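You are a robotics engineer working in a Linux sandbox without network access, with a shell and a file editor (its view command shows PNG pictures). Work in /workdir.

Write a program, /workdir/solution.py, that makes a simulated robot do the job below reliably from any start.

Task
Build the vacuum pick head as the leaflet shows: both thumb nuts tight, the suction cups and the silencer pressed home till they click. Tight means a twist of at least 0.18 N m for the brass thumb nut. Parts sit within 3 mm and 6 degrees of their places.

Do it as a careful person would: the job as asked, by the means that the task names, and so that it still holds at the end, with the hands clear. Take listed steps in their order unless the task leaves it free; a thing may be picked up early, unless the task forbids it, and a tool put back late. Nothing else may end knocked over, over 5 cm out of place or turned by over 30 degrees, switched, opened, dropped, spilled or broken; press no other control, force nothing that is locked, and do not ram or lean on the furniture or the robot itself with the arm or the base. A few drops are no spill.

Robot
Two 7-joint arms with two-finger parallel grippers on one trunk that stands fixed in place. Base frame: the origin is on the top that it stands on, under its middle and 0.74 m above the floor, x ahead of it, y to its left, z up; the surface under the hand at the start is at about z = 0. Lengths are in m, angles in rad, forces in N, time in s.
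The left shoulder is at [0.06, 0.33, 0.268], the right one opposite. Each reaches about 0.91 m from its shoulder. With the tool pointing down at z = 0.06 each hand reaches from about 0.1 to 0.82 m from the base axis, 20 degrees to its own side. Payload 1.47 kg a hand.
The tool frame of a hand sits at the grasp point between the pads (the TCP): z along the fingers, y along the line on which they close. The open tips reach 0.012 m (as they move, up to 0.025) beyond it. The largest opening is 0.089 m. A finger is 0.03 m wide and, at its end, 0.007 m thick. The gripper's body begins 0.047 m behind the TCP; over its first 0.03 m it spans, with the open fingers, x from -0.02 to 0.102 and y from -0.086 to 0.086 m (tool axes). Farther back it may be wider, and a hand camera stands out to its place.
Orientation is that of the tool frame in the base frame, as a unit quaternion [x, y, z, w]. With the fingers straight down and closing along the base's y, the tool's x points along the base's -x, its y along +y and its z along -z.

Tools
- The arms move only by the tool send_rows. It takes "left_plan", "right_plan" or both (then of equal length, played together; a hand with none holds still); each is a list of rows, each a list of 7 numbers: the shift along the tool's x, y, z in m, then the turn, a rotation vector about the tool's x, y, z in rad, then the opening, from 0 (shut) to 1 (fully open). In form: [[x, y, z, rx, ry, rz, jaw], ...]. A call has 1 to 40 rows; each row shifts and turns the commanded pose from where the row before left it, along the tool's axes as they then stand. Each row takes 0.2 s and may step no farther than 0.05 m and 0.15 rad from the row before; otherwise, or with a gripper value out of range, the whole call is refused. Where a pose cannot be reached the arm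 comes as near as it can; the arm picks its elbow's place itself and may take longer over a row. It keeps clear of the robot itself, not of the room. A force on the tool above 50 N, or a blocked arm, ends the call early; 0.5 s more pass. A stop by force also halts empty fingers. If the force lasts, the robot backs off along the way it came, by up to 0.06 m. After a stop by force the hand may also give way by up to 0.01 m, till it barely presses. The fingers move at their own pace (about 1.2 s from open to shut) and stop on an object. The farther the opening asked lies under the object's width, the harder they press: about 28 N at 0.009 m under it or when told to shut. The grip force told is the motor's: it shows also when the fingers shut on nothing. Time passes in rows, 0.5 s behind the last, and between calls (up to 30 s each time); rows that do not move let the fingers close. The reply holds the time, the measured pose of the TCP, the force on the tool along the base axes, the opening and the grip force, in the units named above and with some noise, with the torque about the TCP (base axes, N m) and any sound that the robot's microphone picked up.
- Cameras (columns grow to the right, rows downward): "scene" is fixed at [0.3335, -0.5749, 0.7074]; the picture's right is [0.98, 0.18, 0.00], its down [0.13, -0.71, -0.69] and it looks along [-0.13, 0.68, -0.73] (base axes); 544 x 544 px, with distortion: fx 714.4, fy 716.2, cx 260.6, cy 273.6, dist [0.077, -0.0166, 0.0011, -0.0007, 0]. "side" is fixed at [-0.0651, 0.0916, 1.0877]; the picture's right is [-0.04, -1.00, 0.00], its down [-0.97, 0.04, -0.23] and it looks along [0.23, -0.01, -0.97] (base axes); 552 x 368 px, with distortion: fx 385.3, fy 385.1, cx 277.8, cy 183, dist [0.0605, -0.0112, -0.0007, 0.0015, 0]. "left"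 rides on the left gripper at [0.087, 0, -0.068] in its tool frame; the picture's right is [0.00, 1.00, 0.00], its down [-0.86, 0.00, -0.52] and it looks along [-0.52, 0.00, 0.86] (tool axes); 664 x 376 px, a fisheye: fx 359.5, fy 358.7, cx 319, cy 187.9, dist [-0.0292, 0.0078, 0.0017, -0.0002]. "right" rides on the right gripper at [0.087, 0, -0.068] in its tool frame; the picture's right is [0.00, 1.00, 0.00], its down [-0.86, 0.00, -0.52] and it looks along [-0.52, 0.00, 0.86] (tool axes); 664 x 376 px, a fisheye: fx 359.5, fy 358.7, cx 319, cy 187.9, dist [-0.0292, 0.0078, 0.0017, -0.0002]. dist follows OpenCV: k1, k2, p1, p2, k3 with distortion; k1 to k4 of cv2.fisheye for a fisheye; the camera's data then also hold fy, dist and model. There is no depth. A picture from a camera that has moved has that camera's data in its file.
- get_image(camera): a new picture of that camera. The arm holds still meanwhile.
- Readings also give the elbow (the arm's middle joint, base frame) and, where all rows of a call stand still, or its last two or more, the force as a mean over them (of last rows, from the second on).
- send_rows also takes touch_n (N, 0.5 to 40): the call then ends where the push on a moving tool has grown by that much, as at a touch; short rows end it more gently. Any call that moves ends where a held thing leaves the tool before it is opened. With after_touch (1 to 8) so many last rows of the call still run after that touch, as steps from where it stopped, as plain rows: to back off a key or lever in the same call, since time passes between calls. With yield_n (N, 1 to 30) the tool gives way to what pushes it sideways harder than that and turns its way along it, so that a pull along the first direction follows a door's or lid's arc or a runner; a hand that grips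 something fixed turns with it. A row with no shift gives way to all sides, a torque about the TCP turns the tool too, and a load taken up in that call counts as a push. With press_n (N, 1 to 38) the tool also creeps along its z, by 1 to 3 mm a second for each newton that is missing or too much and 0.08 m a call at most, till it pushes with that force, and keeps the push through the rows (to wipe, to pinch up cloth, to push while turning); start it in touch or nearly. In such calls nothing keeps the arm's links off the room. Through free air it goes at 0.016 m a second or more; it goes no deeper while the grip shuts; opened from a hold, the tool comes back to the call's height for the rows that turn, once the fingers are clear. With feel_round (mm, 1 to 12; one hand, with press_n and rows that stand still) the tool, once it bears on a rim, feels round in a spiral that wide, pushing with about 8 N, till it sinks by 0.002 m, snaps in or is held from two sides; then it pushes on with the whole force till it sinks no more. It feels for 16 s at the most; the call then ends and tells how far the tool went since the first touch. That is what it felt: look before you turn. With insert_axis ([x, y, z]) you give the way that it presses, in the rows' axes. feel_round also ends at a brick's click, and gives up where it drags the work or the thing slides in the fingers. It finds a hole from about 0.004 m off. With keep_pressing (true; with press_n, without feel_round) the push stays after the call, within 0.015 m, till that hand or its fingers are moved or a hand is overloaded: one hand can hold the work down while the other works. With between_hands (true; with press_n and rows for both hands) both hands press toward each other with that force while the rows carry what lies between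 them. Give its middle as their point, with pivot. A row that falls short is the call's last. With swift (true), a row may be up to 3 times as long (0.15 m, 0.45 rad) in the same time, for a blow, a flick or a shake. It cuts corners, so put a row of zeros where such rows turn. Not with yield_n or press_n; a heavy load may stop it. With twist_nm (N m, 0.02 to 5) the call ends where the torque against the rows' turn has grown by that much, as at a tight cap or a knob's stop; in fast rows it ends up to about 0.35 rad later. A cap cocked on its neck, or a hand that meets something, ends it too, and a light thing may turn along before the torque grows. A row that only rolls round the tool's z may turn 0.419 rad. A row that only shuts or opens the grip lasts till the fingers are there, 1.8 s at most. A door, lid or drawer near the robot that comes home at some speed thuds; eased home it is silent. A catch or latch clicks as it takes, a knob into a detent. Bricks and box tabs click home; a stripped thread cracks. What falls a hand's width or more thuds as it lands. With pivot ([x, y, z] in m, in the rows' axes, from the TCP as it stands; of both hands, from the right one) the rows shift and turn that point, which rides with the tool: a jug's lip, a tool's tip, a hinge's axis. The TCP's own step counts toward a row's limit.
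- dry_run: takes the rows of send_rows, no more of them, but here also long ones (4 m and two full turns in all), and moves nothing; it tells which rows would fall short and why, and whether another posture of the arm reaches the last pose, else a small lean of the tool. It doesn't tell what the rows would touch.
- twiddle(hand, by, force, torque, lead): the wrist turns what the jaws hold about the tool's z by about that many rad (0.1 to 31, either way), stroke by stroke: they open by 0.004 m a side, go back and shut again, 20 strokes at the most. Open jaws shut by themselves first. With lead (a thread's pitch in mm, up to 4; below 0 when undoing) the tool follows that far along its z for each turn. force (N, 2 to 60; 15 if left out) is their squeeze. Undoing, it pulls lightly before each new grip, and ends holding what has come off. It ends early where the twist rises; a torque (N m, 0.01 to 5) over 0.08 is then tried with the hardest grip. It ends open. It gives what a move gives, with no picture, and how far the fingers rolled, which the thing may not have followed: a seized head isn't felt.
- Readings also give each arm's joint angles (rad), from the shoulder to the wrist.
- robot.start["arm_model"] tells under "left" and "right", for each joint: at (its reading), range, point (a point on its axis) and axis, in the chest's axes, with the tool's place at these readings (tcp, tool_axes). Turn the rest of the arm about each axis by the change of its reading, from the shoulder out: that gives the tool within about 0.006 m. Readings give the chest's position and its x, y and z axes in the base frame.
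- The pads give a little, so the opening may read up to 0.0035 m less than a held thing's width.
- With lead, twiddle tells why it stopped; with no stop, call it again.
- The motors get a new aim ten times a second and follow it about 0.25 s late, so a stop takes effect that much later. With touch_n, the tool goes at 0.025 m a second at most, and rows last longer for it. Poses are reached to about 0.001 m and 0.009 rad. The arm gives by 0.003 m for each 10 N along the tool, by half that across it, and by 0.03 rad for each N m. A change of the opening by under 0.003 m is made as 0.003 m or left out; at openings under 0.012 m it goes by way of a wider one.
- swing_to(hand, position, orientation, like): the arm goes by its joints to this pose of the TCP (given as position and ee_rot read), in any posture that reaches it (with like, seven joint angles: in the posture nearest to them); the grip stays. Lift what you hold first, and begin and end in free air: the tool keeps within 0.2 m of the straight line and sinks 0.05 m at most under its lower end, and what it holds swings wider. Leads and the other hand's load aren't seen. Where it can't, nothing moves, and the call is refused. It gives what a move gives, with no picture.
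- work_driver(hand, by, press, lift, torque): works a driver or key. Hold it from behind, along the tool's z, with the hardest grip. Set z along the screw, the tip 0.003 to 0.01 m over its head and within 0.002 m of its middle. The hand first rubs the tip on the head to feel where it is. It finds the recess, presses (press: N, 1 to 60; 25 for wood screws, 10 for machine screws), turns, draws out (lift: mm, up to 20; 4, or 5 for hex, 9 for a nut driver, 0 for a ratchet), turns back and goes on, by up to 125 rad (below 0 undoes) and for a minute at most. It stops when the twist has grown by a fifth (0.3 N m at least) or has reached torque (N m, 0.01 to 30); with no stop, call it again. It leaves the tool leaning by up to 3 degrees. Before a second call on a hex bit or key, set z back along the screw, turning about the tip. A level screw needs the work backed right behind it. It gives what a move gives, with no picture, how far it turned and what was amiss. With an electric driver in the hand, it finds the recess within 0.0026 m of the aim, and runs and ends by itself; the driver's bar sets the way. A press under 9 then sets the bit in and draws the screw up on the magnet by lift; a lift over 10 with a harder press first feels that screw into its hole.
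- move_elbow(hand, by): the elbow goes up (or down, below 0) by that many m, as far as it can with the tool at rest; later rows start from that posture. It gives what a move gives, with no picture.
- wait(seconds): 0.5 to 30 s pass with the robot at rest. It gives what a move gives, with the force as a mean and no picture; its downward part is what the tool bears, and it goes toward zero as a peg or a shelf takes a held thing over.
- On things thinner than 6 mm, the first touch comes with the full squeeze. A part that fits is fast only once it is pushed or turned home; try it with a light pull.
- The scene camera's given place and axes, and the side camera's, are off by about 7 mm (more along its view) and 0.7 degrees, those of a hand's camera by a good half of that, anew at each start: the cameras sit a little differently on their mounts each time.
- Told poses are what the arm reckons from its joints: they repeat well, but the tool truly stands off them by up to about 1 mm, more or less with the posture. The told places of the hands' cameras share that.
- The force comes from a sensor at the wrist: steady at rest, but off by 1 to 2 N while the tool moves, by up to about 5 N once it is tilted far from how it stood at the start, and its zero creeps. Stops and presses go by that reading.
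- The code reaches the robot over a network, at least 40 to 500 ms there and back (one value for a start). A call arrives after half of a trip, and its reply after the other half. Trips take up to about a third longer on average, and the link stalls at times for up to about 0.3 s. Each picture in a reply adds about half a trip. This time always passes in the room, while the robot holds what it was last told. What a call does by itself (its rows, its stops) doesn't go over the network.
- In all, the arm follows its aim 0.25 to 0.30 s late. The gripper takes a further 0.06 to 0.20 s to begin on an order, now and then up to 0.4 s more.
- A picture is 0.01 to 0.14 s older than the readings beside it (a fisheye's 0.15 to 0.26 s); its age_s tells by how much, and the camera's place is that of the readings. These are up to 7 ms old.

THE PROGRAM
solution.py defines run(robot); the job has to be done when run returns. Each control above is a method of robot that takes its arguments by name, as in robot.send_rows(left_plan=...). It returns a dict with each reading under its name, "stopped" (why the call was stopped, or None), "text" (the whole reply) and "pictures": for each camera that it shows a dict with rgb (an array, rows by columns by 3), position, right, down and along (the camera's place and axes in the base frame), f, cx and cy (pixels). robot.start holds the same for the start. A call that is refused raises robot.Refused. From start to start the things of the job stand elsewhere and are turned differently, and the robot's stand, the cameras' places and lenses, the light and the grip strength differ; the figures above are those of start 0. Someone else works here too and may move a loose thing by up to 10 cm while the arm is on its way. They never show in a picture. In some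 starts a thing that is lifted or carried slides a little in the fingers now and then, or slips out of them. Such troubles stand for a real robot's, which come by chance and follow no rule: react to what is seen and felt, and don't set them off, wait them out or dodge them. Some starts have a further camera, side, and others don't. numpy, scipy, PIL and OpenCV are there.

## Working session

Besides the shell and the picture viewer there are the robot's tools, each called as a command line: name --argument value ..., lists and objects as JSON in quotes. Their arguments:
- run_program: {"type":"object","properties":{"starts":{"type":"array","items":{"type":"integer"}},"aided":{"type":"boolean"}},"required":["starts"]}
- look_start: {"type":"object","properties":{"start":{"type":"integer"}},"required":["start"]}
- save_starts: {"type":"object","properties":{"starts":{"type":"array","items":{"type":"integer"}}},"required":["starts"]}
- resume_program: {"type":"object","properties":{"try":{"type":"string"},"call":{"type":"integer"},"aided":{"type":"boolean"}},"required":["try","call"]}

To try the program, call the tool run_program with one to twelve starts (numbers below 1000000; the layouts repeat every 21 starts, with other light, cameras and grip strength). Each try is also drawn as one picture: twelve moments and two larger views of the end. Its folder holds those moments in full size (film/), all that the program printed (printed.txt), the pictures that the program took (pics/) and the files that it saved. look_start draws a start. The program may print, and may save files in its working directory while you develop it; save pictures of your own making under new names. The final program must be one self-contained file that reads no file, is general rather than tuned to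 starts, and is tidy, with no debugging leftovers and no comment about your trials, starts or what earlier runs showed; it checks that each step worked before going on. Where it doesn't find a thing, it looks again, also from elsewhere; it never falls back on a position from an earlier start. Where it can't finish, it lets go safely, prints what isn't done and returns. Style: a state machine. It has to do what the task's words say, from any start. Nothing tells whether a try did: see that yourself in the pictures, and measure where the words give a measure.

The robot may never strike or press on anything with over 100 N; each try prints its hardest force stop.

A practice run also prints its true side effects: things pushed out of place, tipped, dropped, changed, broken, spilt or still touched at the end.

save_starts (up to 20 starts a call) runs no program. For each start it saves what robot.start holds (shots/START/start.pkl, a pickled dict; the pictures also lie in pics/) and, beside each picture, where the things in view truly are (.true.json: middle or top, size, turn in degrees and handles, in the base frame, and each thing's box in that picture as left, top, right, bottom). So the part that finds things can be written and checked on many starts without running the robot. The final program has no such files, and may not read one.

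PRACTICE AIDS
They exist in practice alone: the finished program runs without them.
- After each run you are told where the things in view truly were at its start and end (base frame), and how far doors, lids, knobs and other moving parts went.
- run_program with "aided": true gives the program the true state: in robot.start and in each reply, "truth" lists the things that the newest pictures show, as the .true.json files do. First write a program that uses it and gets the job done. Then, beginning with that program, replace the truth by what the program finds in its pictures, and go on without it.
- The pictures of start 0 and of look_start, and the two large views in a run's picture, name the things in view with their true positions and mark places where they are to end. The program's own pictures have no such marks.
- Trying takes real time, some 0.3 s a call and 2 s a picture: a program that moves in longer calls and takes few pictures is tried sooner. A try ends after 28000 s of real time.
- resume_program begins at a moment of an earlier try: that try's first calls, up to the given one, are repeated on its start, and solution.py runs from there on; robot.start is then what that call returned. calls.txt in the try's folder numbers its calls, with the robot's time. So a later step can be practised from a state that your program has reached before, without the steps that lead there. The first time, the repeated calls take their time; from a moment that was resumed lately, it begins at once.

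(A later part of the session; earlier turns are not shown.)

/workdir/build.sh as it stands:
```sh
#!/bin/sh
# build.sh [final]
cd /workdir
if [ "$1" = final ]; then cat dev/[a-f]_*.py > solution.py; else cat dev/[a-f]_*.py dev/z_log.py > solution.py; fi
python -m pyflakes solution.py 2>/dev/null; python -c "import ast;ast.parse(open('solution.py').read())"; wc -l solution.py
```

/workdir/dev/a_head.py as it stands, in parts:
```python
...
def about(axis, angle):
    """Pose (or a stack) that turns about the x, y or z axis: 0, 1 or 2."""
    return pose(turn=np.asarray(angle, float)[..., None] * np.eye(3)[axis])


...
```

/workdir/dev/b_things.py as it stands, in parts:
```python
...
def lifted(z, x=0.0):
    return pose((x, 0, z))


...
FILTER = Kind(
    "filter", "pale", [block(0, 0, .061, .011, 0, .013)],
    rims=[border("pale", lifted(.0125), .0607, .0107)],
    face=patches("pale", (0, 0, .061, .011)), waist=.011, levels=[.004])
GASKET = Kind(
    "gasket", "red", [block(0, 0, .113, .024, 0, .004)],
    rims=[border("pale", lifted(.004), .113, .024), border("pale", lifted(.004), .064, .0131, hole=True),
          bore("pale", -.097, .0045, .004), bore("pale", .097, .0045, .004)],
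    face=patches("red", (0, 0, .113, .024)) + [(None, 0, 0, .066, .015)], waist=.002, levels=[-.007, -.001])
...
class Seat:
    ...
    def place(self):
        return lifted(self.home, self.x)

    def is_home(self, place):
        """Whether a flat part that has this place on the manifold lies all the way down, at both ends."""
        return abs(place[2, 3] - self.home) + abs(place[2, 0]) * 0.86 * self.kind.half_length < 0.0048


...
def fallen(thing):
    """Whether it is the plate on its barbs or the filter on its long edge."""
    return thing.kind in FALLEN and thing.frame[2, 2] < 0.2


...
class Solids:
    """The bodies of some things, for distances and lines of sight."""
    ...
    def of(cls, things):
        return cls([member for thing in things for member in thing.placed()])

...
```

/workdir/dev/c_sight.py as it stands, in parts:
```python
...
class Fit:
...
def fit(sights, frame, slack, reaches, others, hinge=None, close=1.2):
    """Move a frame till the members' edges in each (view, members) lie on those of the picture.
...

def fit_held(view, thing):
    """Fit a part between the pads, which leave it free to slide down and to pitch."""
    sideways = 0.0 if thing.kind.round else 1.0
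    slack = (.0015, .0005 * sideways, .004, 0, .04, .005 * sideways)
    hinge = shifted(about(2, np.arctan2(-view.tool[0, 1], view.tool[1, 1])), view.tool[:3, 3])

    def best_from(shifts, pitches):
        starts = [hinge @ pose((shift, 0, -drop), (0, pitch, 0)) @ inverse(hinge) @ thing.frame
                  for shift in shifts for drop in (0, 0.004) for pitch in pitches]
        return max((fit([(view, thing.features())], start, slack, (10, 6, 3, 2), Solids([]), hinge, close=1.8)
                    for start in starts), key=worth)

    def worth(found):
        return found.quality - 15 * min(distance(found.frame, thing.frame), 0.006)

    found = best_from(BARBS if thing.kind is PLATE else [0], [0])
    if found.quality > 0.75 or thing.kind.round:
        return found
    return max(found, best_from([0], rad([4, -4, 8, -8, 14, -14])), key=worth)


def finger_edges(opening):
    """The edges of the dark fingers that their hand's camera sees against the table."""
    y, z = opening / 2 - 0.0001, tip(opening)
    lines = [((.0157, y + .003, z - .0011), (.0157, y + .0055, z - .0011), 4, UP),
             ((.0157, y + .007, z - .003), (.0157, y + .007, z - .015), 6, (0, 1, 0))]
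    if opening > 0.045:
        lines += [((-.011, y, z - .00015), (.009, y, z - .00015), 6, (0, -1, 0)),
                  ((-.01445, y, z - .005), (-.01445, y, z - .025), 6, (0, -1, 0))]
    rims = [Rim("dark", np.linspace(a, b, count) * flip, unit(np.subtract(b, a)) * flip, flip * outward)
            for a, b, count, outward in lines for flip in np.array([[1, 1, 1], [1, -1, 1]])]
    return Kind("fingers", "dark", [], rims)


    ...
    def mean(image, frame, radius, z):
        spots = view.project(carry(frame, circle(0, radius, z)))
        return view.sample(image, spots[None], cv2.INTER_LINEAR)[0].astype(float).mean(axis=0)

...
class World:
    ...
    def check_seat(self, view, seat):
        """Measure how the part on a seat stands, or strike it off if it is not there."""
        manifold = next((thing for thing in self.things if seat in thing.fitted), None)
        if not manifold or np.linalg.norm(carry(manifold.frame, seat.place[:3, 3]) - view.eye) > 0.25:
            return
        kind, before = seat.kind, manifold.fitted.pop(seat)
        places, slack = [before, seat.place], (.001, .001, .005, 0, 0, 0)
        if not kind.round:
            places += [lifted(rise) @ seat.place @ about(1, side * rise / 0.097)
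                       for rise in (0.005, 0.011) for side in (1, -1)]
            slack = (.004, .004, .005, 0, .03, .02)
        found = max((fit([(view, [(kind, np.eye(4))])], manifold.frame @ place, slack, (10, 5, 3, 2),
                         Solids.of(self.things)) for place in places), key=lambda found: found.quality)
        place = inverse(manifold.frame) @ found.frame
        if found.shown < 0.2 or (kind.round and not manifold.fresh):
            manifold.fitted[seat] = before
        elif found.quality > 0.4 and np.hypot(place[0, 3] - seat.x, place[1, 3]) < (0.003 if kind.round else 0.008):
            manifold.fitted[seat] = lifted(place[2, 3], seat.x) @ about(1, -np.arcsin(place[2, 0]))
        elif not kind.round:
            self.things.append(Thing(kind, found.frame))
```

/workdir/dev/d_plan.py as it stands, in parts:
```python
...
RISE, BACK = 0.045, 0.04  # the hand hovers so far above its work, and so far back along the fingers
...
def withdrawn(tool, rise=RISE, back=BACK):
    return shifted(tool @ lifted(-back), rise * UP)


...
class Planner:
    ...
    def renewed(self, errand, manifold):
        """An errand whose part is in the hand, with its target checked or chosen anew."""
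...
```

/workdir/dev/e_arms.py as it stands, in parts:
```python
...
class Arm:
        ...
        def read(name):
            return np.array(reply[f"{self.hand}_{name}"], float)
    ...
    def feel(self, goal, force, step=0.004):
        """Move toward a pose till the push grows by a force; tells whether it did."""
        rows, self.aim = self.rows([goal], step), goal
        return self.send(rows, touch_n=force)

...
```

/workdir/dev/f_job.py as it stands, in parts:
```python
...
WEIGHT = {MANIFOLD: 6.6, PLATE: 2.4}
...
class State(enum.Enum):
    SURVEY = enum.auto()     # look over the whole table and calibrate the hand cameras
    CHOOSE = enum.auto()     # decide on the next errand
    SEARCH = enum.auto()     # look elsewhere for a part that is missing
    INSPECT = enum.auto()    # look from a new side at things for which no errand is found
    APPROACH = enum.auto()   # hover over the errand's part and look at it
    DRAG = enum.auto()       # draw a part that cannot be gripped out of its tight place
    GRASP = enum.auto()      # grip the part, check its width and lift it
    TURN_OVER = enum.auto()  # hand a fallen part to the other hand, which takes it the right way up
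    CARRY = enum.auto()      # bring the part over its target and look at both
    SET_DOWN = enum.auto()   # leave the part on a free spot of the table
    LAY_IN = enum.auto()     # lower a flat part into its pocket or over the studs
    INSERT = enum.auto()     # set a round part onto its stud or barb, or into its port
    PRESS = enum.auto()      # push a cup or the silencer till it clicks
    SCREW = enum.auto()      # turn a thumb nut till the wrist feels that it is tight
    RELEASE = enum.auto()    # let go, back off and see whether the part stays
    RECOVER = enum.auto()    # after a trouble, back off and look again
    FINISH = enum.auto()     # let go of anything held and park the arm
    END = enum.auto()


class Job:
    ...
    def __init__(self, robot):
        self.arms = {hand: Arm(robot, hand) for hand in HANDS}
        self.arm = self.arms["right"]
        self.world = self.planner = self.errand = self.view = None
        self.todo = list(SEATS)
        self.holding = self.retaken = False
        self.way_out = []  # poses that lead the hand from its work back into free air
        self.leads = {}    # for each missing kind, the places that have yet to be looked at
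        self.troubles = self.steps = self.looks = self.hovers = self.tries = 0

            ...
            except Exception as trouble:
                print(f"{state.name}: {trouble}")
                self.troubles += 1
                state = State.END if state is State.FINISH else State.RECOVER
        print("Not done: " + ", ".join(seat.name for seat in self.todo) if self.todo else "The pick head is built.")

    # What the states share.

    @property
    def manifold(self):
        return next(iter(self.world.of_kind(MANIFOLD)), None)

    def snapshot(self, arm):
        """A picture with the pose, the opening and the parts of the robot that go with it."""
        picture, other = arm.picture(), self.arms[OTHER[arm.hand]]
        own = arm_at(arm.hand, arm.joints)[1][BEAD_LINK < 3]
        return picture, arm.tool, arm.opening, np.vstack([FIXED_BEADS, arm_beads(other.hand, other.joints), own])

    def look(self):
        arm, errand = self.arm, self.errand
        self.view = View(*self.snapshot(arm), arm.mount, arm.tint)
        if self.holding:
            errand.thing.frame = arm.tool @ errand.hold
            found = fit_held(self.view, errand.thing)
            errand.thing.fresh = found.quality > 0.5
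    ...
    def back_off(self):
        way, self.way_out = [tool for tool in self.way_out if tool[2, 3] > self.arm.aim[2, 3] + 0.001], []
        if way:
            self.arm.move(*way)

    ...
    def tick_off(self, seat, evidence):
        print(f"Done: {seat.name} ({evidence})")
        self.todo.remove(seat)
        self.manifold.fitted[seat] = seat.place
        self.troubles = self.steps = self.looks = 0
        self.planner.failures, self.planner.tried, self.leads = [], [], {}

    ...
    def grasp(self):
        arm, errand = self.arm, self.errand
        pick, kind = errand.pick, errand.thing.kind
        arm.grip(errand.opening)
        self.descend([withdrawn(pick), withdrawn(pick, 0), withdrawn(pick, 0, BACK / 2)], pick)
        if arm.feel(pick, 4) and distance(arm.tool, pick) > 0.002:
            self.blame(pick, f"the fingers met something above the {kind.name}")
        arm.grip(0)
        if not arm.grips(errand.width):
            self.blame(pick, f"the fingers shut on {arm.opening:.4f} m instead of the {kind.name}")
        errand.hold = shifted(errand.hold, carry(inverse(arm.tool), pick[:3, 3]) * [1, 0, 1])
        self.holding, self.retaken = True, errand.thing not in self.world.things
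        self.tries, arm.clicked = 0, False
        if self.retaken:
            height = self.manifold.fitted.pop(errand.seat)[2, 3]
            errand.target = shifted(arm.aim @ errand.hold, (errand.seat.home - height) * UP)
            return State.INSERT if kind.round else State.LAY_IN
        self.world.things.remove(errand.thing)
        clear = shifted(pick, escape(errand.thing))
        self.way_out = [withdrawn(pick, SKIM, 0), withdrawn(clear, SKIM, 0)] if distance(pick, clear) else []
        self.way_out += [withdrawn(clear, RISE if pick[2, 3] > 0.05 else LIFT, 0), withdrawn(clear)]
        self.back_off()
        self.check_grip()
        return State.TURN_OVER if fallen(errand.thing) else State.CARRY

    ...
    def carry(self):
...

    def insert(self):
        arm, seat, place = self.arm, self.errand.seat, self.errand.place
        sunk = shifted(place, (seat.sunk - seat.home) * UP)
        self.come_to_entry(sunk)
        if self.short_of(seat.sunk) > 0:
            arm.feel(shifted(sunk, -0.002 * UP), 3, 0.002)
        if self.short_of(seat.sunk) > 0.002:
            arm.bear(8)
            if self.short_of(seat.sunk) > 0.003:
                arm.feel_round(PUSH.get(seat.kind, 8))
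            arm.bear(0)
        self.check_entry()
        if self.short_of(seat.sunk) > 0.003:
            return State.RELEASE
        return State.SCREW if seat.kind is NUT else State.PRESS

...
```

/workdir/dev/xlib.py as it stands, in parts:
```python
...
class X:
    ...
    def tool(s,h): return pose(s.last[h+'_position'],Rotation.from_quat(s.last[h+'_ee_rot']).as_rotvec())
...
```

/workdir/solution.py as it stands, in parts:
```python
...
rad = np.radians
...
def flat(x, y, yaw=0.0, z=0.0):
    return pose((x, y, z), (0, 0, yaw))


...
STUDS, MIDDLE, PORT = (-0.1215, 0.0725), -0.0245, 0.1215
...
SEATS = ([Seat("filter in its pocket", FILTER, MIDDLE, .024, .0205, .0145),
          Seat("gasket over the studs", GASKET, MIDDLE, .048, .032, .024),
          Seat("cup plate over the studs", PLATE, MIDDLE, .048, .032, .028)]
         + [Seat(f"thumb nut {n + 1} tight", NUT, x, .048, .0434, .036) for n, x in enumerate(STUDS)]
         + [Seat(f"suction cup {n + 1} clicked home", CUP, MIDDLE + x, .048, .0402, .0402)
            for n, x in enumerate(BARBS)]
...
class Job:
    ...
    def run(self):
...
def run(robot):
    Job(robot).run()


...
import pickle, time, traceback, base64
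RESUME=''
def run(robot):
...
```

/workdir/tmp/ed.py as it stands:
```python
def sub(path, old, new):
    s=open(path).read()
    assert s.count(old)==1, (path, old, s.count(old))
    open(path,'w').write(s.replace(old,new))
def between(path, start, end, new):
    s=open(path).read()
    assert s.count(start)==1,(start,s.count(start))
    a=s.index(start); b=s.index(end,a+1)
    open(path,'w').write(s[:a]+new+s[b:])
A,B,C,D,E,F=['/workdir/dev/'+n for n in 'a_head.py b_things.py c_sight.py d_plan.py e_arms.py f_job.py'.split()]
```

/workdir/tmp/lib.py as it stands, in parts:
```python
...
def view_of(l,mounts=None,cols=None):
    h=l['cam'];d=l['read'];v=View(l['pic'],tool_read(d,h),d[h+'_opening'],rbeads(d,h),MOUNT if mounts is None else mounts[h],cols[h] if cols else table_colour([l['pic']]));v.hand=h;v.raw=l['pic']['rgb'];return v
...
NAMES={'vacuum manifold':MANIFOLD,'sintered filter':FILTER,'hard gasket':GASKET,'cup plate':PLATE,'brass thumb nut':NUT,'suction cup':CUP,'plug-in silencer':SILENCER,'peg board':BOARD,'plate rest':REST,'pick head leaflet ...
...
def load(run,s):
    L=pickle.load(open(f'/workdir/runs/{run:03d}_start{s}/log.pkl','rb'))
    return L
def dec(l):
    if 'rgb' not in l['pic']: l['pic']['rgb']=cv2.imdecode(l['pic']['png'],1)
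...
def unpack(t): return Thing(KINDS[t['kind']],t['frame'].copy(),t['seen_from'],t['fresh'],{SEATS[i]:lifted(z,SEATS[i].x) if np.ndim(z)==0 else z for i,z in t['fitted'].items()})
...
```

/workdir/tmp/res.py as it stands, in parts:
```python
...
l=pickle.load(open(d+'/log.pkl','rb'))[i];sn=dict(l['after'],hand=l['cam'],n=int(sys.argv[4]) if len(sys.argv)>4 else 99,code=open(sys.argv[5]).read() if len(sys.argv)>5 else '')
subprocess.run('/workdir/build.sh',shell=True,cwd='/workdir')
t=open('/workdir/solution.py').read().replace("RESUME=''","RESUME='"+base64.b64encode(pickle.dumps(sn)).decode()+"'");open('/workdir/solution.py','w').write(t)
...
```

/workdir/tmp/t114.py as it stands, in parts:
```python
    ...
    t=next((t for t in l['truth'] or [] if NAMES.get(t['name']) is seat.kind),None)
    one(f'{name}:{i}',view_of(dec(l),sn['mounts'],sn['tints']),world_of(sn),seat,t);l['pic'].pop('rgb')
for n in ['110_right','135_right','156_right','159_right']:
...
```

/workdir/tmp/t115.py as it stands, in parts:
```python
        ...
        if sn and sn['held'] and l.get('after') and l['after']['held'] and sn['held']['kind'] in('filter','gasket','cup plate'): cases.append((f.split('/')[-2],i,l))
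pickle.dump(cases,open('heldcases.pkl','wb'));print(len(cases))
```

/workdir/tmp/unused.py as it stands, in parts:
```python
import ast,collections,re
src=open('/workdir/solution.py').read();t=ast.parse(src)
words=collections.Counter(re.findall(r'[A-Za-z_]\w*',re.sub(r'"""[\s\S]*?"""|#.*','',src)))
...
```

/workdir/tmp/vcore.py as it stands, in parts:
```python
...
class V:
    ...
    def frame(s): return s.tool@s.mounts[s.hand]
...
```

View /workdir/tmp/m.png

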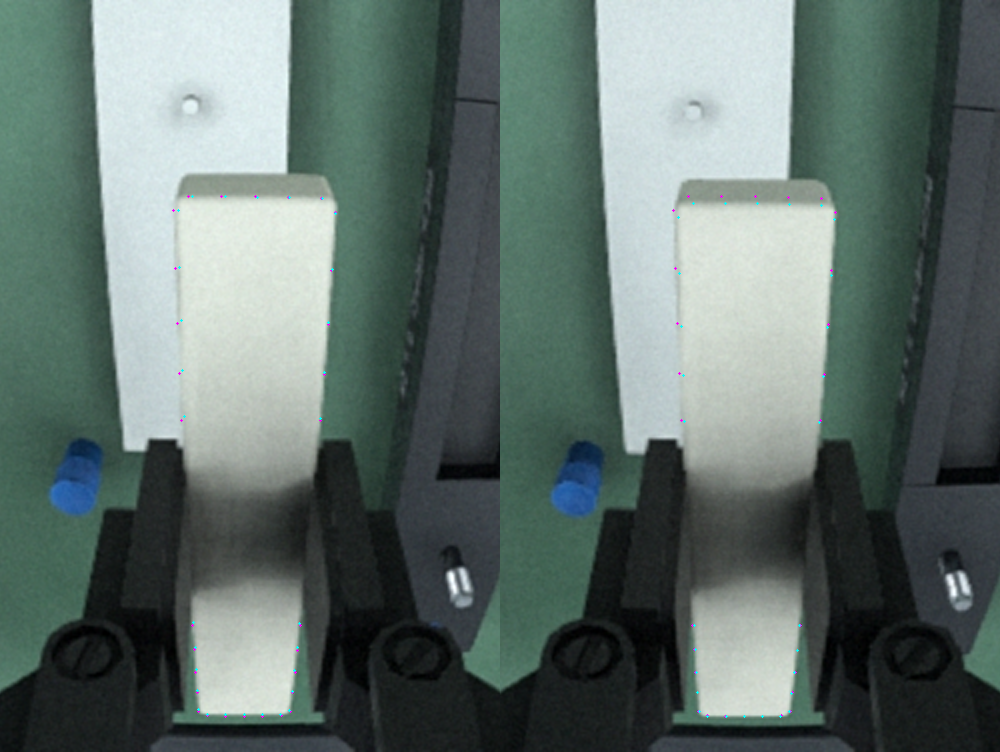

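```bash
cd /workdir/tmp; export OMP_NUM_THREADS=1; cat > t118.py <<'EOF'
from lib import *
import lib,inspect
cases=pickle.load(open('heldcases.pkl','rb'))
src=open('/workdir/dev/c_sight.py').read();src=src[src.index('def fit_held'):src.index('def finger_edges')]
def variant(a,b):
    g=dict(vars(lib));assert a in src;exec(src.replace(a,b),g);return g['fit_held']
V={'now':fit_held,'x.0005':variant('(.0015,','(.0005,'),'x.0002':variant('(.0015,','(.0002,')}
E={k:[] for k in ['prior',*V]};names=[]
for name,i,l in cases:
    sn=l['before']
    if sn['held']['kind']!=sys.argv[1]: continue
    x=next((x for x in l['truth'] or [] if x['name'] in NAMES and NAMES[x['name']].name==sys.argv[1]),None)
    v=view_of(dec(l),sn['mounts'],sn['tints']);t=unpack(sn['held']);t.frame=v.tool@sn['hold']
    if fallen(t) or not x: continue
    ax=t.frame[:3,0]*np.sign(t.frame[:3,0]@v.tool[:3,0]);row=[]
    for k in E:
        f=V[k](v,t) if k in V else Fit(t.frame,1,1,1)
        d=carry(f.frame,(0,0,x['size'][2]/2))-x['centre'];E[k].append((d@ax*1e3,d[2]*1e3,np.degrees(np.arccos(f.frame[2,2]))-x['tilt'],f.quality))
    names.append(f'{name}:{i}');l['pic'].pop('rgb')
for k in E:
    e=E[k]=np.array(E[k]);ok=E['now'][:,3]>.5 if k!='prior' else np.array(E['now'])[:,3]>.5
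    print(k,len(e),'along mean/std/max',e[ok,0].mean().round(2),e[ok,0].std().round(2),np.abs(e[ok,0]).max().round(1),'z',e[ok,1].mean().round(2),e[ok,1].std().round(2),'tilt',np.abs(e[ok,2]).mean().round(2),'q<.5',(e[:,3]<=.5).sum(),'q<.75',(e[:,3]<=.75).sum())
for n,name in enumerate(names):
    if any(abs(E[k][n,0])>1.4 or E[k][n,3]<.6 for k in E): print(name,*[f"{k} {E[k][n].round(1).tolist()}" for k in E])
EOF
time python t118.py filter
```

```text
prior 80 along mean/std/max -0.02 0.65 2.5 z -0.05 0.53 tilt 5.51 q<.5 0 q<.75 0
now 80 along mean/std/max -0.34 0.75 3.2 z -0.66 0.56 tilt 5.66 q<.5 12 q<.75 15
x.0005 80 along mean/std/max -0.3 0.62 2.3 z -0.48 0.95 tilt 5.95 q<.5 16 q<.75 23
x.0002 80 along mean/std/max -0.26 0.66 2.4 z -0.3 1.18 tilt 6.18 q<.5 16 q<.75 26
033_start175:13 prior [0.3, -0.0, 0.3, 1.0] now [-0.8, -0.7, 0.7, 0.8] x.0005 [0.3, -0.7, 0.3, 0.5] x.0002 [0.3, -0.6, 0.3, 0.5]
033_start175:14 prior [-0.6, -0.3, 0.2, 1.0] now [0.5, -0.0, 0.3, 0.8] x.0005 [-0.3, -3.2, 0.3, 0.5] x.0002 [-0.4, -4.1, 0.6, 0.5]
033_start176:18 prior [0.5, 0.3, 0.0, 1.0] now [-0.3, -0.2, 0.0, 0.8] x.0005 [0.4, -0.1, 0.2, 0.5] x.0002 [0.4, -0.1, 0.2, 0.5]
033_start179:12 prior [0.4, -0.2, 0.1, 1.0] now [-0.6, -0.9, 0.2, 1.0] x.0005 [0.3, -0.7, 0.2, 0.5] x.0002 [0.3, -0.7, 0.2, 0.5]
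033_start182:12 prior [2.5, -0.6, 0.2, 1.0] now [3.2, -0.2, 1.2, 0.9] x.0005 [1.5, -3.5, 3.6, 0.6] x.0002 [1.3, -3.6, 3.6, 0.7]
037_start183:12 prior [-0.7, 0.3, 0.2, 1.0] now [-0.8, 0.3, 0.2, 0.5] x.0005 [-0.8, 0.3, 0.2, 0.5] x.0002 [-0.8, 0.3, 0.2, 0.5]
037_start183:13 prior [-0.6, 0.3, 0.2, 1.0] now [-0.7, 0.3, 0.2, 0.5] x.0005 [-0.7, 0.3, 0.2, 0.5] x.0002 [-0.7, 0.3, 0.2, 0.5]
037_start183:14 prior [-0.3, -0.0, 0.0, 1.0] now [-0.9, -0.8, 0.8, 0.5] x.0005 [-0.7, -0.7, 0.7, 0.5] x.0002 [-0.6, -0.6, 0.7, 0.5]
037_start191:13 prior [-1.6, 9.9, -14.9, 1.0] now [5.6, 2.4, 0.3, 0.5] x.0005 [4.8, -0.4, -1.9, 0.5] x.0002 [4.8, -0.4, -1.9, 0.5]
037_start191:14 prior [-1.6, 9.9, -14.9, 1.0] now [5.6, 2.4, 0.3, 0.5] x.0005 [4.7, -0.6, -2.0, 0.5] x.0002 [4.7, -0.6, -2.0, 0.5]
037_start191:15 prior [-1.9, 10.0, -14.9, 1.0] now [4.4, -0.4, -1.9, 0.5] x.0005 [4.9, 0.5, -1.3, 0.5] x.0002 [4.9, 0.5, -1.3, 0.5]
039_start194:15 prior [-0.1, 2.8, -3.8, 1.0] now [1.1, -0.2, -0.9, 0.5] x.0005 [1.3, -0.2, -1.0, 0.5] x.0002 [1.3, -0.2, -1.0, 0.5]
039_start194:16 prior [-0.3, 2.7, -3.8, 1.0] now [0.8, -0.3, -0.9, 0.5] x.0005 [1.1, -0.3, -1.0, 0.5] x.0002 [1.1, -0.3, -1.0, 0.5]
039_start202:12 prior [-1.1, 0.3, 0.1, 1.0] now [-1.5, -0.3, 0.7, 1.0] x.0005 [-1.4, -0.3, 0.7, 1.0] x.0002 [-1.4, -0.3, 0.7, 1.0]
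039_start203:12 prior [-0.8, 0.1, 0.3, 1.0] now [-1.4, -1.3, 0.2, 1.0] x.0005 [-0.5, 0.4, 1.1, 0.9] x.0002 [-0.2, 0.9, 1.4, 0.9]
043_start199:2 prior [-2.0, 0.5, -89.7, 1.0] now [-0.3, -3.0, -86.1, 0.2] x.0005 [-0.6, -3.3, -86.2, 0.2] x.0002 [-0.6, -3.4, -86.2, 0.2]
043_start199:4 prior [-2.1, 0.6, -180.0, 1.0] now [-1.7, -0.8, -179.3, 0.9] x.0005 [-2.3, -1.6, -179.1, 0.9] x.0002 [-2.4, -1.8, -179.1, 0.9]
044_start212:12 prior [-0.9, -0.5, 0.2, 1.0] now [-1.3, -0.5, 0.2, 0.6] x.0005 [-1.0, -0.3, 0.2, 0.6] x.0002 [-0.9, -0.3, 0.2, 0.6]
044_start214:12 prior [-0.7, -0.2, 0.1, 1.0] now [-1.5, -0.9, 0.6, 0.9] x.0005 [-1.1, -0.9, 0.7, 0.9] x.0002 [-1.1, -0.9, 0.7, 0.9]
045_start217:12 prior [0.4, 0.1, 0.2, 1.0] now [-0.6, -1.0, 0.6, 0.9] x.0005 [-0.2, -0.3, 0.2, 0.8] x.0002 [-1.1, 1.8, 3.9, 0.6]
045_start219:15 prior [-47.8, -0.4, 0.2, 1.0] now [-47.7, -1.3, 0.5, 0.0] x.0005 [-47.7, -1.3, 0.5, 0.0] x.0002 [-47.7, -1.3, 0.5, 0.0]
045_start219:16 prior [-48.3, -0.2, 0.2, 1.0] now [-48.2, -0.9, 0.3, 0.0] x.0005 [-48.2, -0.9, 0.3, 0.0] x.0002 [-48.2, -0.9, 0.3, 0.0]
045_start219:17 prior [-48.3, 0.1, 0.2, 1.0] now [-46.7, -3.5, 4.1, 0.3] x.0005 [-45.5, 0.2, 7.3, 0.2] x.0002 [-45.5, 0.2, 7.3, 0.2]
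045_start224:12 prior [1.2, -0.4, 0.2, 1.0] now [2.6, -1.6, 0.3, 0.8] x.0005 [-1.8, 2.7, 7.8, 0.7] x.0002 [-1.6, 3.0, 7.6, 0.7]
047_start234:12 prior [1.1, 0.0, -0.7, 1.0] now [-0.9, -2.0, -0.1, 0.9] x.0005 [-2.0, 2.4, 6.8, 0.6] x.0002 [-2.0, 2.7, 7.1, 0.6]
real	0m6.808s
user	0m6.575s
sys	0m0.130s
```

```bash
cd /workdir/tmp && export OMP_NUM_THREADS=1 && python - <<'EOF'
from ed import *
sub(C, """            places += [lifted(rise) @ seat.place @ about(1, side * rise / 0.097)
                       for rise in (0.005, 0.011) for side in (1, -1)]
""", """            places += [lifted(rise, -side * shift) @ seat.place @ about(1, side * rise / seat.span)
                       for rise, shift in ((0.005, 0), (0.005, 0.005), (0.011, 0)) for side in (1, -1)]
""")
sub(C, """        found = max((fit([(view, [(kind, np.eye(4))])], manifold.frame @ place, slack, (10, 5, 3, 2),
                         Solids.of(self.things)) for place in places), key=lambda found: found.quality)
""", """        found = max((fit([(view, [(kind, np.eye(4))])], manifold.frame @ place, slack, (10, 5, 3, 2),
                         Solids.of(self.things)) for place in places),
                    key=lambda found: found.quality - 0.5 * abs(found.frame[2, 0]))
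""")
sub(C, """            manifold.fitted[seat] = lifted(place[2, 3], seat.x) @ about(1, -np.arcsin(place[2, 0]))
""", """            measured = lifted(place[2, 3], seat.x) @ about(1, -np.arcsin(place[2, 0]))
            half_matched = kind in (FILTER, GASKET) and found.quality < 0.7
            manifold.fitted[seat] = lifted(seat.sunk, seat.x) if half_matched else measured
""")
sub(B, """    def is_home(self, place):
        \"\"\"Whether a flat part that has this place on the manifold lies all the way down, at both ends.\"\"\"
        return abs(place[2, 3] - self.home) + abs(place[2, 0]) * 0.86 * self.kind.half_length < 0.0048
""", """    @property
    def span(self):
        \"\"\"How far from its middle a flat part bears if it hangs at one end.\"\"\"
        return 0.86 * self.kind.half_length

    def is_home(self, place):
        \"\"\"Whether a flat part that has this place on the manifold lies all the way down, at both ends.\"\"\"
        return abs(place[2, 3] - self.home) + abs(place[2, 0]) * self.span < 0.0048
""")
sub(F, """    INSERT = enum.auto() """, """    LIFT_OFF = enum.auto()   # take a flat part that stays askew off again, to begin anew from the table
    INSERT = enum.auto() """)
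sub(F, "self.troubles = self.steps = self.looks = self.hovers = self.tries = 0", "self.troubles = self.steps = self.looks = self.retakes = self.hovers = self.tries = 0")
sub(F, """        self.troubles = self.steps = self.looks = 0
""", """        self.troubles = self.steps = self.looks = self.retakes = 0
""")
sub(F, """            return State.INSERT if kind.round else State.LAY_IN
""", """            self.retakes += 1
            return State.INSERT if kind.round else State.LAY_IN if self.retakes % 2 else State.LIFT_OFF
""")
sub(F, """    def insert(self):
""", """    def lift_off(self):
        errand = self.errand
        self.way_out = [withdrawn(errand.pick, RISE, 0), withdrawn(errand.pick)]
        if self.arm.feel(self.way_out[0], 4 + WEIGHT.get(errand.thing.kind, 0)):
            return State.LAY_IN
        self.errand = replace(errand, seat=None, target=None)
        self.back_off()
        self.errand = self.planner.renewed(self.errand, self.manifold)
        return State.CARRY

    def insert(self):
""")
EOF
time python t114.py
```

```text
{'left': (array([-3.3, -4.4,  1. ]), array([-0.16,  0.21,  0.11])), 'right': (array([-2.1,  2.1, -6.4]), array([-0.35,  0.11, -0.4 ]))}
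filter 76 quality of true homes [0.94 0.94 0.96 0.97 0.97 0.97]
    filter 0.97 1.0 False False [-27.8 -0.9 19.5] y0.2 p-5.8 110_right (0.026, 5)
    filter 0.97 1.0 False False [-29.3 0.3 19.3] y0.4 p-5.6 135_right (0.026, 5)
    filter 0.97 1.0 False False [-30.0 -0.3 19.5] y0.0 p-6.0 159_right (0.026, 5)
    filter 0.97 1.0 False False [-30.1 -0.3 19.4] y-0.0 p-6.0 156_right (0.026, 5)
gasket 88 quality of true homes [0.88 0.93 0.93 0.93 0.98 0.98]
    gasket 0.79 0.54 False False [-23.7 0.0 29.3] y-0.0 p-3.1 037_start183:22 (0.032, 3)
    gasket 0.81 0.57 False False [-25.0 -0.1 29.1] y-0.0 p-2.8 037_start183:21 (0.032, 3)
    gasket 0.82 0.53 False False [-24.5 0.0 28.6] y-0.0 p-2.9 033_start171:17 (0.032, 3)
    gasket 0.82 0.53 False False [-24.6 0.0 28.9] y0.0 p-2.9 033_start171:21 (0.032, 3)
    gasket 0.82 0.57 False False [-24.2 -1.4 34.4] y0.1 p-0.1 044_start209:19 (0.037, 0)
    gasket 0.83 0.53 False False [-24.7 -0.1 29.0] y-0.1 p-2.7 033_start171:20 (0.032, 3)
    gasket 0.83 0.56 False False [-24.6 0.0 34.4] y-0.0 p-0.1 044_start209:20 (0.037, 0)
    gasket 0.83 0.56 False False [-25.4 -0.1 29.6] y0.1 p-3.0 037_start183:23 (0.032, 3)
    gasket 0.85 0.53 False False [-24.4 0.0 29.0] y-0.0 p-2.8 033_start171:23 (0.032, 3)
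    gasket 0.85 0.53 False False [-24.7 0.0 28.7] y-0.0 p-3.1 033_start171:19 (0.032, 3)
    gasket 0.85 0.53 False False [-24.8 -0.4 28.9] y0.0 p-3.0 033_start171:18 (0.032, 3)
    gasket 0.85 0.53 False False [-25.0 0.4 28.7] y-0.3 p-2.9 033_start171:16 (0.032, 3)
    gasket 0.86 0.55 False False [-25.0 -0.5 28.8] y0.2 p-2.8 033_start171:22 (0.032, 3)
    gasket 0.9 0.56 False False [-24.3 0.2 33.4] y0.1 p0.0 033_start172:21 (0.037, 0)
    gasket 0.9 0.56 False False [-24.5 -0.0 33.4] y0.0 p0.0 033_start172:22 (0.037, 0)
    gasket 0.9 0.56 False False [-24.5 -0.0 33.8] y-0.0 p0.1 033_start172:20 (0.037, 0)
    gasket 0.91 0.56 False False [-23.6 -0.5 34.0] y-0.3 p0.3 033_start172:19 (0.037, 0)
cup plate 76 quality of true homes [0.46 0.51 0.58 0.63 0.71 0.77]
    cup plate 0.46 0.77 True True [-25.0 -0.5 26.8] y0.0 p0.0 033_start182:19 (0.038, 0)
    cup plate 0.49 0.77 True True [-23.8 0.6 27.5] y0.0 p-0.0 037_start188:22 (0.038, 0)
    cup plate 0.54 0.77 True True [-23.6 0.2 28.0] y-0.0 p0.1 037_start183:29 (0.038, 0)
    cup plate 0.56 0.78 False False [-24.5 -0.0 30.4] y-0.0 p-1.7 033_start171:28 (0.042, 2)
    cup plate 0.56 0.79 True True [-24.2 -0.3 28.0] y0.1 p0.9 037_start185:22 (0.038, 0)
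    cup plate 0.58 0.78 False False [-24.8 -0.3 30.6] y-0.0 p-1.7 033_start171:27 (0.042, 2)
    cup plate 0.61 0.76 True True [-24.8 0.3 27.3] y0.0 p0.0 047_start234:19 (0.038, 0)
    cup plate 0.62 0.77 True True [-24.6 -0.7 26.8] y0.1 p-0.1 037_start192:21 (0.038, 0)
    cup plate 0.63 0.76 True True [-24.8 -0.2 27.5] y-0.1 p0.8 033_start172:26 (0.038, 0)
    cup plate 0.63 0.77 True True [-22.9 -0.2 26.6] y0.0 p0.1 030_start161:19 (0.038, 0)
    cup plate 0.63 0.77 True True [-24.9 -0.0 26.9] y-0.2 p0.2 044_start213:19 (0.038, 0)
    cup plate 0.65 0.76 True True [-24.1 0.5 26.8] y-0.2 p0.4 033_start171:29 (0.038, 0)
    cup plate 0.65 0.77 True True [-25.2 0.2 27.4] y-0.0 p-0.2 039_start194:27 (0.038, 0)
    cup plate 0.67 0.78 True True [-24.7 -0.0 28.1] y-0.1 p-0.1 044_start205:33 (0.038, 0)
    cup plate 0.68 0.77 True True [-24.0 0.5 27.3] y-0.2 p0.3 044_start215:23 (0.038, 0)
    cup plate 0.68 0.77 True True [-24.9 -0.1 27.5] y-0.1 p0.3 030_start162:25 (0.038, 0)
    cup plate 0.68 0.77 True True [-25.2 -0.5 27.1] y0.2 p-0.3 033_start180:19 (0.038, 0)
    cup plate 0.68 0.78 False False [-24.4 -0.0 34.0] y-0.1 p-0.0 030_start169:31 (0.045, 0)
    cup plate 0.69 0.79 True True [-26.1 -0.2 27.3] y0.1 p-0.1 045_start223:21 (0.038, 0)
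    cup plate 0.71 0.78 False False [-24.8 -0.7 34.7] y0.2 p-0.5 030_start169:30 (0.045, 0)
    cup plate 0.73 0.79 True False [-25.7 -0.3 32.1] y0.1 p0.2 033_start179:28 (0.045, 0)
    cup plate 0.88 0.77 False False [-24.5 0.3 31.9] y0.1 p2.2 045_start224:20 (0.042, 2)
    cup plate 0.9 0.76 False False [-24.4 0.0 31.6] y-0.0 p2.4 045_start224:21 (0.042, 2)
real	0m21.229s
user	0m19.711s
sys	0m1.214s
```

```bash
cd /workdir/tmp && export OMP_NUM_THREADS=1 && python - <<'EOF'
from ed import *
sub(F, """        self.errand = replace(errand, seat=None, target=None)
        self.back_off()
        self.errand = self.planner.renewed(self.errand, self.manifold)
""", """        self.back_off()
        self.errand = self.planner.renewed(replace(errand, seat=None, target=None), self.manifold)
""")
EOF
cat > res234.py <<'EOF'
from lib import *
import base64,subprocess
L=load(47,234);sn=copy.deepcopy(next(l['after'] for l in L if l.get('after') and l['after']['todo']==10))
m=next(t for t in sn['things'] if t['kind']=='manifold');w=sys.argv[1]
if w=='a': m['frame']=flat(.340,-.1775,rad(-90.3));m['fitted']={0:lifted(.0205,MIDDLE)};sn.update(todo=11,hand='right',n=2)
else:
    m['frame']=flat(.337,-.1775,rad(-88.45)) if w=='b' else flat(.329,-.1775,rad(-87.3));m['fitted']={0:SEATS[0].place,1:lifted(.037,MIDDLE)};sn.update(todo=10,hand='left',n=2)
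    sn['things']=[t for t in sn['things'] if t['kind']!='gasket']
sn['code']=''
subprocess.run('/workdir/build.sh',shell=True,cwd='/workdir')
t=open('/workdir/solution.py').read().replace("RESUME=''","RESUME='"+base64.b64encode(pickle.dumps(sn)).decode()+"'");open('/workdir/solution.py','w').write(t)
EOF
python res234.py a; grep get_image ../runs/046_start234/calls.txt | tail -5
```

```text
2510 solution.py
565 1167.5 s get_image
568 1170.7 s get_image
597 1237.6 s get_image
600 1240.6 s get_image
627 1304.8 s get_image
```

resume_program --try "046_start234" --call 88 --aided true

```text
start 234: the program ran to its end; ended at 257 s after 57 calls; force stops 0; side effects: none; picture: runs/048_start234/film.png
truly, at the start (base frame, m): sintered filter middle [0.078, 0.139, 0.007], turned -96.0 degrees; hard gasket middle [0.028, 0.544, 0.016], turned -81.0 degrees; cup plate middle [0.197, 0.53, 0.01], turned 126.0 degrees; brass thumb nut middle [0.346, 0.025, 0.008], turned -5.0 degrees; brass thumb nut middle [0.242, 0.197, 0.008], turned -164.0 degrees; suction cup middle [0.026, 0.1, 0.012], turned 113.0 degrees; suction cup middle [0.337, 0.311, 0.012], turned 30.0 degrees; suction cup middle [0.007, 0.183, 0.012], turned -136.0 degrees; suction cup middle [0.207, -0.224, 0.012], turned 1.0 degrees; suction cup middle [0.02, -0.143, 0.012], turned 19.0 degrees; plug-in silencer middle [0.073, -0.02, 0.02], turned -38.0 degrees; pick head leaflet middle [0.53, 0.207, 0.133], turned -98.0 degrees; peg board middle [0.25, -0.075, 0.011], turned -90.0 degrees; vacuum manifold middle [0.16, 0.234, 0.024], turned -90.0 degrees; plate rest middle [0.072, 0.551, 0.007], turned -81.0 degrees
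truly, at the end (base frame, m): sintered filter middle [0.339, -0.152, 0.021], turned -90.0 degrees; hard gasket middle [0.34, -0.152, 0.026], turned -90.0 degrees; cup plate middle [0.197, 0.53, 0.01], turned 126.0 degrees; brass thumb nut middle [0.346, 0.025, 0.008], turned -5.0 degrees; brass thumb nut middle [0.242, 0.197, 0.008], turned -164.0 degrees; suction cup middle [0.026, 0.1, 0.012], turned 113.0 degrees; suction cup middle [0.337, 0.311, 0.012], turned 30.0 degrees; suction cup middle [0.007, 0.183, 0.012], turned -136.0 degrees; suction cup middle [0.207, -0.224, 0.012], turned 1.0 degrees; suction cup middle [0.02, -0.143, 0.012], turned 19.0 degrees; plug-in silencer middle [0.073, -0.02, 0.02], turned -38.0 degrees
Done: filter in its pocket (seen)
Done: gasket over the studs (seen)
The pick head is built.
clock 257.1 pictures 5 cpu 6
```

```bash
cd /workdir/tmp && export OMP_NUM_THREADS=1; sed -i "s/^sn\['code'\]=''/sn['code']=sys.argv[2] if len(sys.argv)>2 else ''/" res234.py; python res234.py a 'job.retakes=1'
```

```text
2510 solution.py
```

resume_program --try "046_start234" --call 127 --aided true

```text
start 234: the program ran to its end; ended at 363 s after 81 calls; force stops 0; side effects: none; picture: runs/049_start234/film.png
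truly, at the start (base frame, m): sintered filter middle [0.078, 0.139, 0.007], turned -96.0 degrees; hard gasket middle [0.028, 0.544, 0.016], turned -81.0 degrees; cup plate middle [0.197, 0.53, 0.01], turned 126.0 degrees; brass thumb nut middle [0.346, 0.025, 0.008], turned -5.0 degrees; brass thumb nut middle [0.242, 0.197, 0.008], turned -164.0 degrees; suction cup middle [0.026, 0.1, 0.012], turned 113.0 degrees; suction cup middle [0.337, 0.311, 0.012], turned 30.0 degrees; suction cup middle [0.007, 0.183, 0.012], turned -136.0 degrees; suction cup middle [0.207, -0.224, 0.012], turned 1.0 degrees; suction cup middle [0.02, -0.143, 0.012], turned 19.0 degrees; plug-in silencer middle [0.073, -0.02, 0.02], turned -38.0 degrees; pick head leaflet middle [0.53, 0.207, 0.133], turned -98.0 degrees; peg board middle [0.25, -0.075, 0.011], turned -90.0 degrees; vacuum manifold middle [0.16, 0.234, 0.024], turned -90.0 degrees; plate rest middle [0.072, 0.551, 0.007], turned -81.0 degrees
truly, at the end (base frame, m): sintered filter middle [0.34, -0.152, 0.021], turned -90.0 degrees; hard gasket middle [0.341, -0.152, 0.026], turned -90.0 degrees; cup plate middle [0.197, 0.53, 0.01], turned 126.0 degrees; brass thumb nut middle [0.346, 0.025, 0.008], turned -5.0 degrees; brass thumb nut middle [0.242, 0.197, 0.008], turned -164.0 degrees; suction cup middle [0.026, 0.1, 0.012], turned 113.0 degrees; suction cup middle [0.337, 0.311, 0.012], turned 30.0 degrees; suction cup middle [0.007, 0.183, 0.012], turned -136.0 degrees; suction cup middle [0.207, -0.224, 0.012], turned 1.0 degrees; suction cup middle [0.02, -0.143, 0.012], turned 19.0 degrees; plug-in silencer middle [0.073, -0.02, 0.02], turned -38.0 degrees
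Done: filter in its pocket (seen)
Done: gasket over the studs (seen)
The pick head is built.
clock 363.0 pictures 8 cpu 7
```

```bash
cd /workdir/tmp && export OMP_NUM_THREADS=1; cut -c1-170 ../runs/049_start234/trace.txt | head -60; python res234.py c
```

```text
  226.9    send_rows r 1  [0.3400 -0.1582 0.1331] [0.0, 0.0, -0.8] [-0.01, 0.0, 0.0] 0.0374 [0.6, -0.4, -0.1, 2.7, 0.1, 0.8, -1.1]  
  227.9    swing_to r 0  [0.3400 -0.1581 0.1331] [0.0, 0.0, -0.7] [-0.02, 0.0, 0.0] 0.0374 [0.6, -0.4, -0.1, 2.7, 0.1, 0.8, -1.1]  
  229.2   picture 0
  229.2 CHOOSE
  229.2   errand right filter att 0 -> filter in its pocket cost 2.4 open 0.038 lean 6 [0.3398 -0.1555 0.0515] [0.3398 -0.1526 0.0145] cpu 2.3
  229.2 GRASP
  233.9    send_rows r 4  [0.3399 -0.1582 0.0713] [-0.2, 0.3, -0.6] [-0.05, -0.03, 0.0] 0.0374 [0.7, -0.2, -0.2, 2.8, 0.1, 0.5, -1.2]  
  235.9    send_rows r 6 {'touch_n': 4} [0.3399 -0.1558 0.0512] [-0.1, 0.0, -0.5] [0.0, -0.02, 0.01] 0.0374 [0.7, -0.1, -0.2, 2.8, 0.2, 0.4, -1.2]  
  237.4    send_rows r 1  [0.3400 -0.1558 0.0514] [0.0, 0.0, -0.7] [0.0, -0.01, 0.01] 0.0216 [0.7, -0.1, -0.2, 2.8, 0.2, 0.4, -1.2]  
  237.4 LIFT_OFF
  240.6    send_rows r 12 {'touch_n': 4} [0.3402 -0.1556 0.0964] [0.0, 0.0, -0.8] [-0.01, 0.0, 0.0] 0.0216 [0.6, -0.3, -0.1, 2.8, 0.1, 0.6, -1.1]  
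  241.8    send_rows r 2  [0.3393 -0.1599 0.1361] [0.0, 0.3, -0.9] [-0.06, 0.0, -0.02] 0.0216 [0.6, -0.4, -0.1, 2.7, 0.1, 0.8, -1.1]  
  241.8 CARRY
  243.2    swing_to r 0  [0.3442 -0.1598 0.1169] [-0.1, 0.0, -0.6] [0.0, -0.01, 0.01] 0.0216 [0.5, -0.3, -0.0, 2.7, -0.0, 0.7, -1.0]  
  244.5   picture 1
  244.5 SET_DOWN
  247.3    send_rows r 6  [0.4202 -0.1602 0.0521] [0.0, 0.1, -0.3] [-0.02, 0.0, 0.01] 0.0216 [0.5, 0.1, -0.1, 2.5, 0.0, 0.5, -1.1]  
  249.7    send_rows r 8 {'touch_n': 3} [0.4200 -0.1602 0.0337] [0.0, 0.3, 0.3] [0.03, -0.04, 0.0] 0.0216 [0.5, 0.2, -0.1, 2.5, 0.0, 0.5, -1.1] stopped in row 8 (right ha
  249.7 RELEASE
  251.1    send_rows r 1  [0.4200 -0.1603 0.0336] [-0.2, 0.1, -0.5] [-0.02, -0.03, 0.0] 0.0374 [0.5, 0.2, -0.1, 2.5, 0.0, 0.5, -1.1]  
  252.7    send_rows r 4  [0.4194 -0.1596 0.1191] [-0.3, 0.0, -0.7] [-0.01, -0.05, 0.0] 0.0374 [0.5, -0.1, -0.0, 2.5, -0.0, 0.7, -1.1]  
  253.9   picture 2
  253.9 CHOOSE
  253.9   errand right filter att 0 -> filter in its pocket cost 1.4 open 0.038 lean 0 [0.4200 -0.1560 0.0279] [0.3403 -0.1535 0.0143] cpu 0.5
  253.9 GRASP
  256.8    send_rows r 4  [0.4193 -0.1559 0.0475] [-0.2, 0.0, -0.6] [-0.02, -0.03, 0.01] 0.0374 [0.5, 0.1, -0.0, 2.5, 0.0, 0.5, -1.1]  
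  258.7    send_rows r 6 {'touch_n': 4} [0.4202 -0.1557 0.0279] [-0.2, 0.1, -0.4] [-0.03, -0.03, 0.0] 0.0374 [0.5, 0.2, -0.0, 2.5, 0.0, 0.5, -1.1]  
  260.3    send_rows r 1  [0.4202 -0.1556 0.0280] [-0.4, 0.1, -0.4] [-0.06, -0.06, 0.0] 0.0216 [0.5, 0.2, -0.0, 2.5, -0.0, 0.5, -1.1]  
  261.9    send_rows r 4  [0.4193 -0.1557 0.1134] [-0.1, 0.0, -0.8] [-0.02, -0.02, 0.0] 0.0216 [0.5, -0.1, -0.0, 2.5, -0.0, 0.7, -1.1]  
  261.9 CARRY
  262.9    swing_to r 0  [0.4167 -0.1529 0.1276] [-0.3, 0.1, -0.8] [-0.02, -0.05, 0.01] 0.0216 [0.5, -0.1, -0.0, 2.5, 0.0, 0.8, -1.1]  
  264.2   picture 3
  264.2 LAY_IN
  267.0    send_rows r 6  [0.3391 -0.1522 0.0642] [-0.6, -0.1, -0.8] [0.0, -0.08, 0.0] 0.0216 [0.5, -0.1, 0.0, 2.7, -0.0, 0.5, -1.0]  
  269.5    send_rows r 8 {'touch_n': 3} [0.3398 -0.1519 0.0515] [-0.8, -0.5, -0.3] [-0.03, -0.06, 0.02] 0.0216 [0.5, -0.1, 0.0, 2.7, -0.0, 0.5, -1.0] stopped in row 8 (ri
  270.7    send_rows r 2  [0.3401 -0.1521 0.0510] [-1.4, -2.2, 3.5] [0.17, -0.03, 0.06] 0.0216 [0.5, -0.1, 0.0, 2.7, 0.0, 0.5, -1.0]  
  271.6    send_rows r 1  [0.3405 -0.1523 0.0510] [-1.5, -2.2, 3.8] [0.19, -0.03, 0.07] 0.0216 [0.5, -0.1, 0.0, 2.7, 0.0, 0.5, -1.0]  
  272.6    send_rows r 1  [0.3409 -0.1527 0.0505] [-2.2, -3.3, 5.8] [0.28, -0.04, 0.11] 0.0216 [0.5, -0.1, 0.0, 2.7, 0.0, 0.5, -1.0]  
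  276.0    send_rows r 13  [0.3394 -0.1526 0.0492] [-1.2, -1.1, 2.4] [-0.03, -0.06, -0.04] 0.0216 [0.5, -0.1, 0.0, 2.7, -0.0, 0.5, -1.0]  
  279.2    send_rows r 12  [0.3402 -0.1524 0.0492] [0.5, -2.6, 2.6] [-0.07, -0.05, -0.04] 0.0216 [0.5, -0.1, 0.1, 2.7, -0.0, 0.5, -1.0]  
  282.6    send_rows r 13  [0.3397 -0.1525 0.0492] [-0.7, -0.8, 2.7] [0.01, -0.02, -0.05] 0.0216 [0.5, -0.1, 0.1, 2.7, -0.0, 0.5, -1.0]  
  285.9    send_rows r 13  [0.3393 -0.1530 0.0492] [-1.7, -1.2, 4.0] [0.03, -0.03, -0.04] 0.0216 [0.5, -0.1, 0.0, 2.7, -0.0, 0.5, -1.0]  
  289.3    send_rows r 13  [0.3392 -0.1526 0.0493] [0.0, 0.1, 3.2] [0.0, -0.01, -0.07] 0.0216 [0.5, -0.1, 0.1, 2.7, -0.0, 0.5, -1.0]  
  289.3 RELEASE
  289.3   off filter in its pocket [-0.6, -1.1, -6.4]
  291.1    send_rows r 1  [0.3391 -0.1527 0.0492] [-0.4, 0.3, -0.6] [-0.07, -0.06, 0.0] 0.0374 [0.5, -0.1, 0.1, 2.7, -0.0, 0.5, -1.0]  
  292.7    send_rows r 4  [0.3387 -0.1520 0.1327] [-0.5, 0.1, -0.9] [-0.03, -0.07, 0.01] 0.0374 [0.5, -0.3, 0.0, 2.7, 0.0, 0.8, -1.0]  
  293.9   picture 4
  293.9 CHOOSE
  293.9   errand left gasket att 0 -> gasket over the studs cost 4.5 open 0.064 lean -15 [0.0274 0.5414 0.0350] [0.3395 -0.1531 0.0238] cpu 1.3
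  293.9 APPROACH
  298.3    swing_to r 0  [0.3129 -0.6166 0.2626] [-0.4, 0.2, -0.6] [-0.05, -0.04, 0.01] 0.0374 [-0.8, -0.3, -0.0, 2.3, -0.0, 1.2, -0.5]  
  301.6    swing_to r 0  [-0.1837 -0.6218 0.4002] [-0.3, 0.0, -0.8] [-0.02, -0.05, 0.0] 0.0374 [-2.2, -0.3, -0.1, 1.9, -0.0, 1.6, 0.0]  
  303.6    swing_to l 0  [0.0262 0.5517 0.1183] [-0.1, 0.1, -0.3] [-0.03, -0.01, 0.0] 0.014 [-1.7, -0.5, -0.0, 2.8, -0.0, 1.1, 0.0]  
  305.4    send_rows l 1  [0.0261 0.5518 0.1181] [-0.1, 0.0, -0.3] [-0.01, -0.01, 0.0] 0.0641 [-1.7, -0.5, -0.0, 2.8, -0.0, 1.1, 0.0]  
  306.6   picture 5
  306.6 CHOOSE
  306.6   errand left gasket att 0 -> gasket over the studs cost 1.9 open 0.064 lean -15 [0.0270 0.5484 0.0314] [0.3395 -0.1531 0.0238] cpu 0.8
  306.6 GRASP
  309.8    send_rows l 4  [0.0262 0.5535 0.0506] [-0.1, -0.5, -0.1] [0.05, -0.01, 0.01] 0.0641 [-1.7, -0.3, -0.1, 2.9, -0.0, 0.8, 0.0]  
2510 solution.py
```

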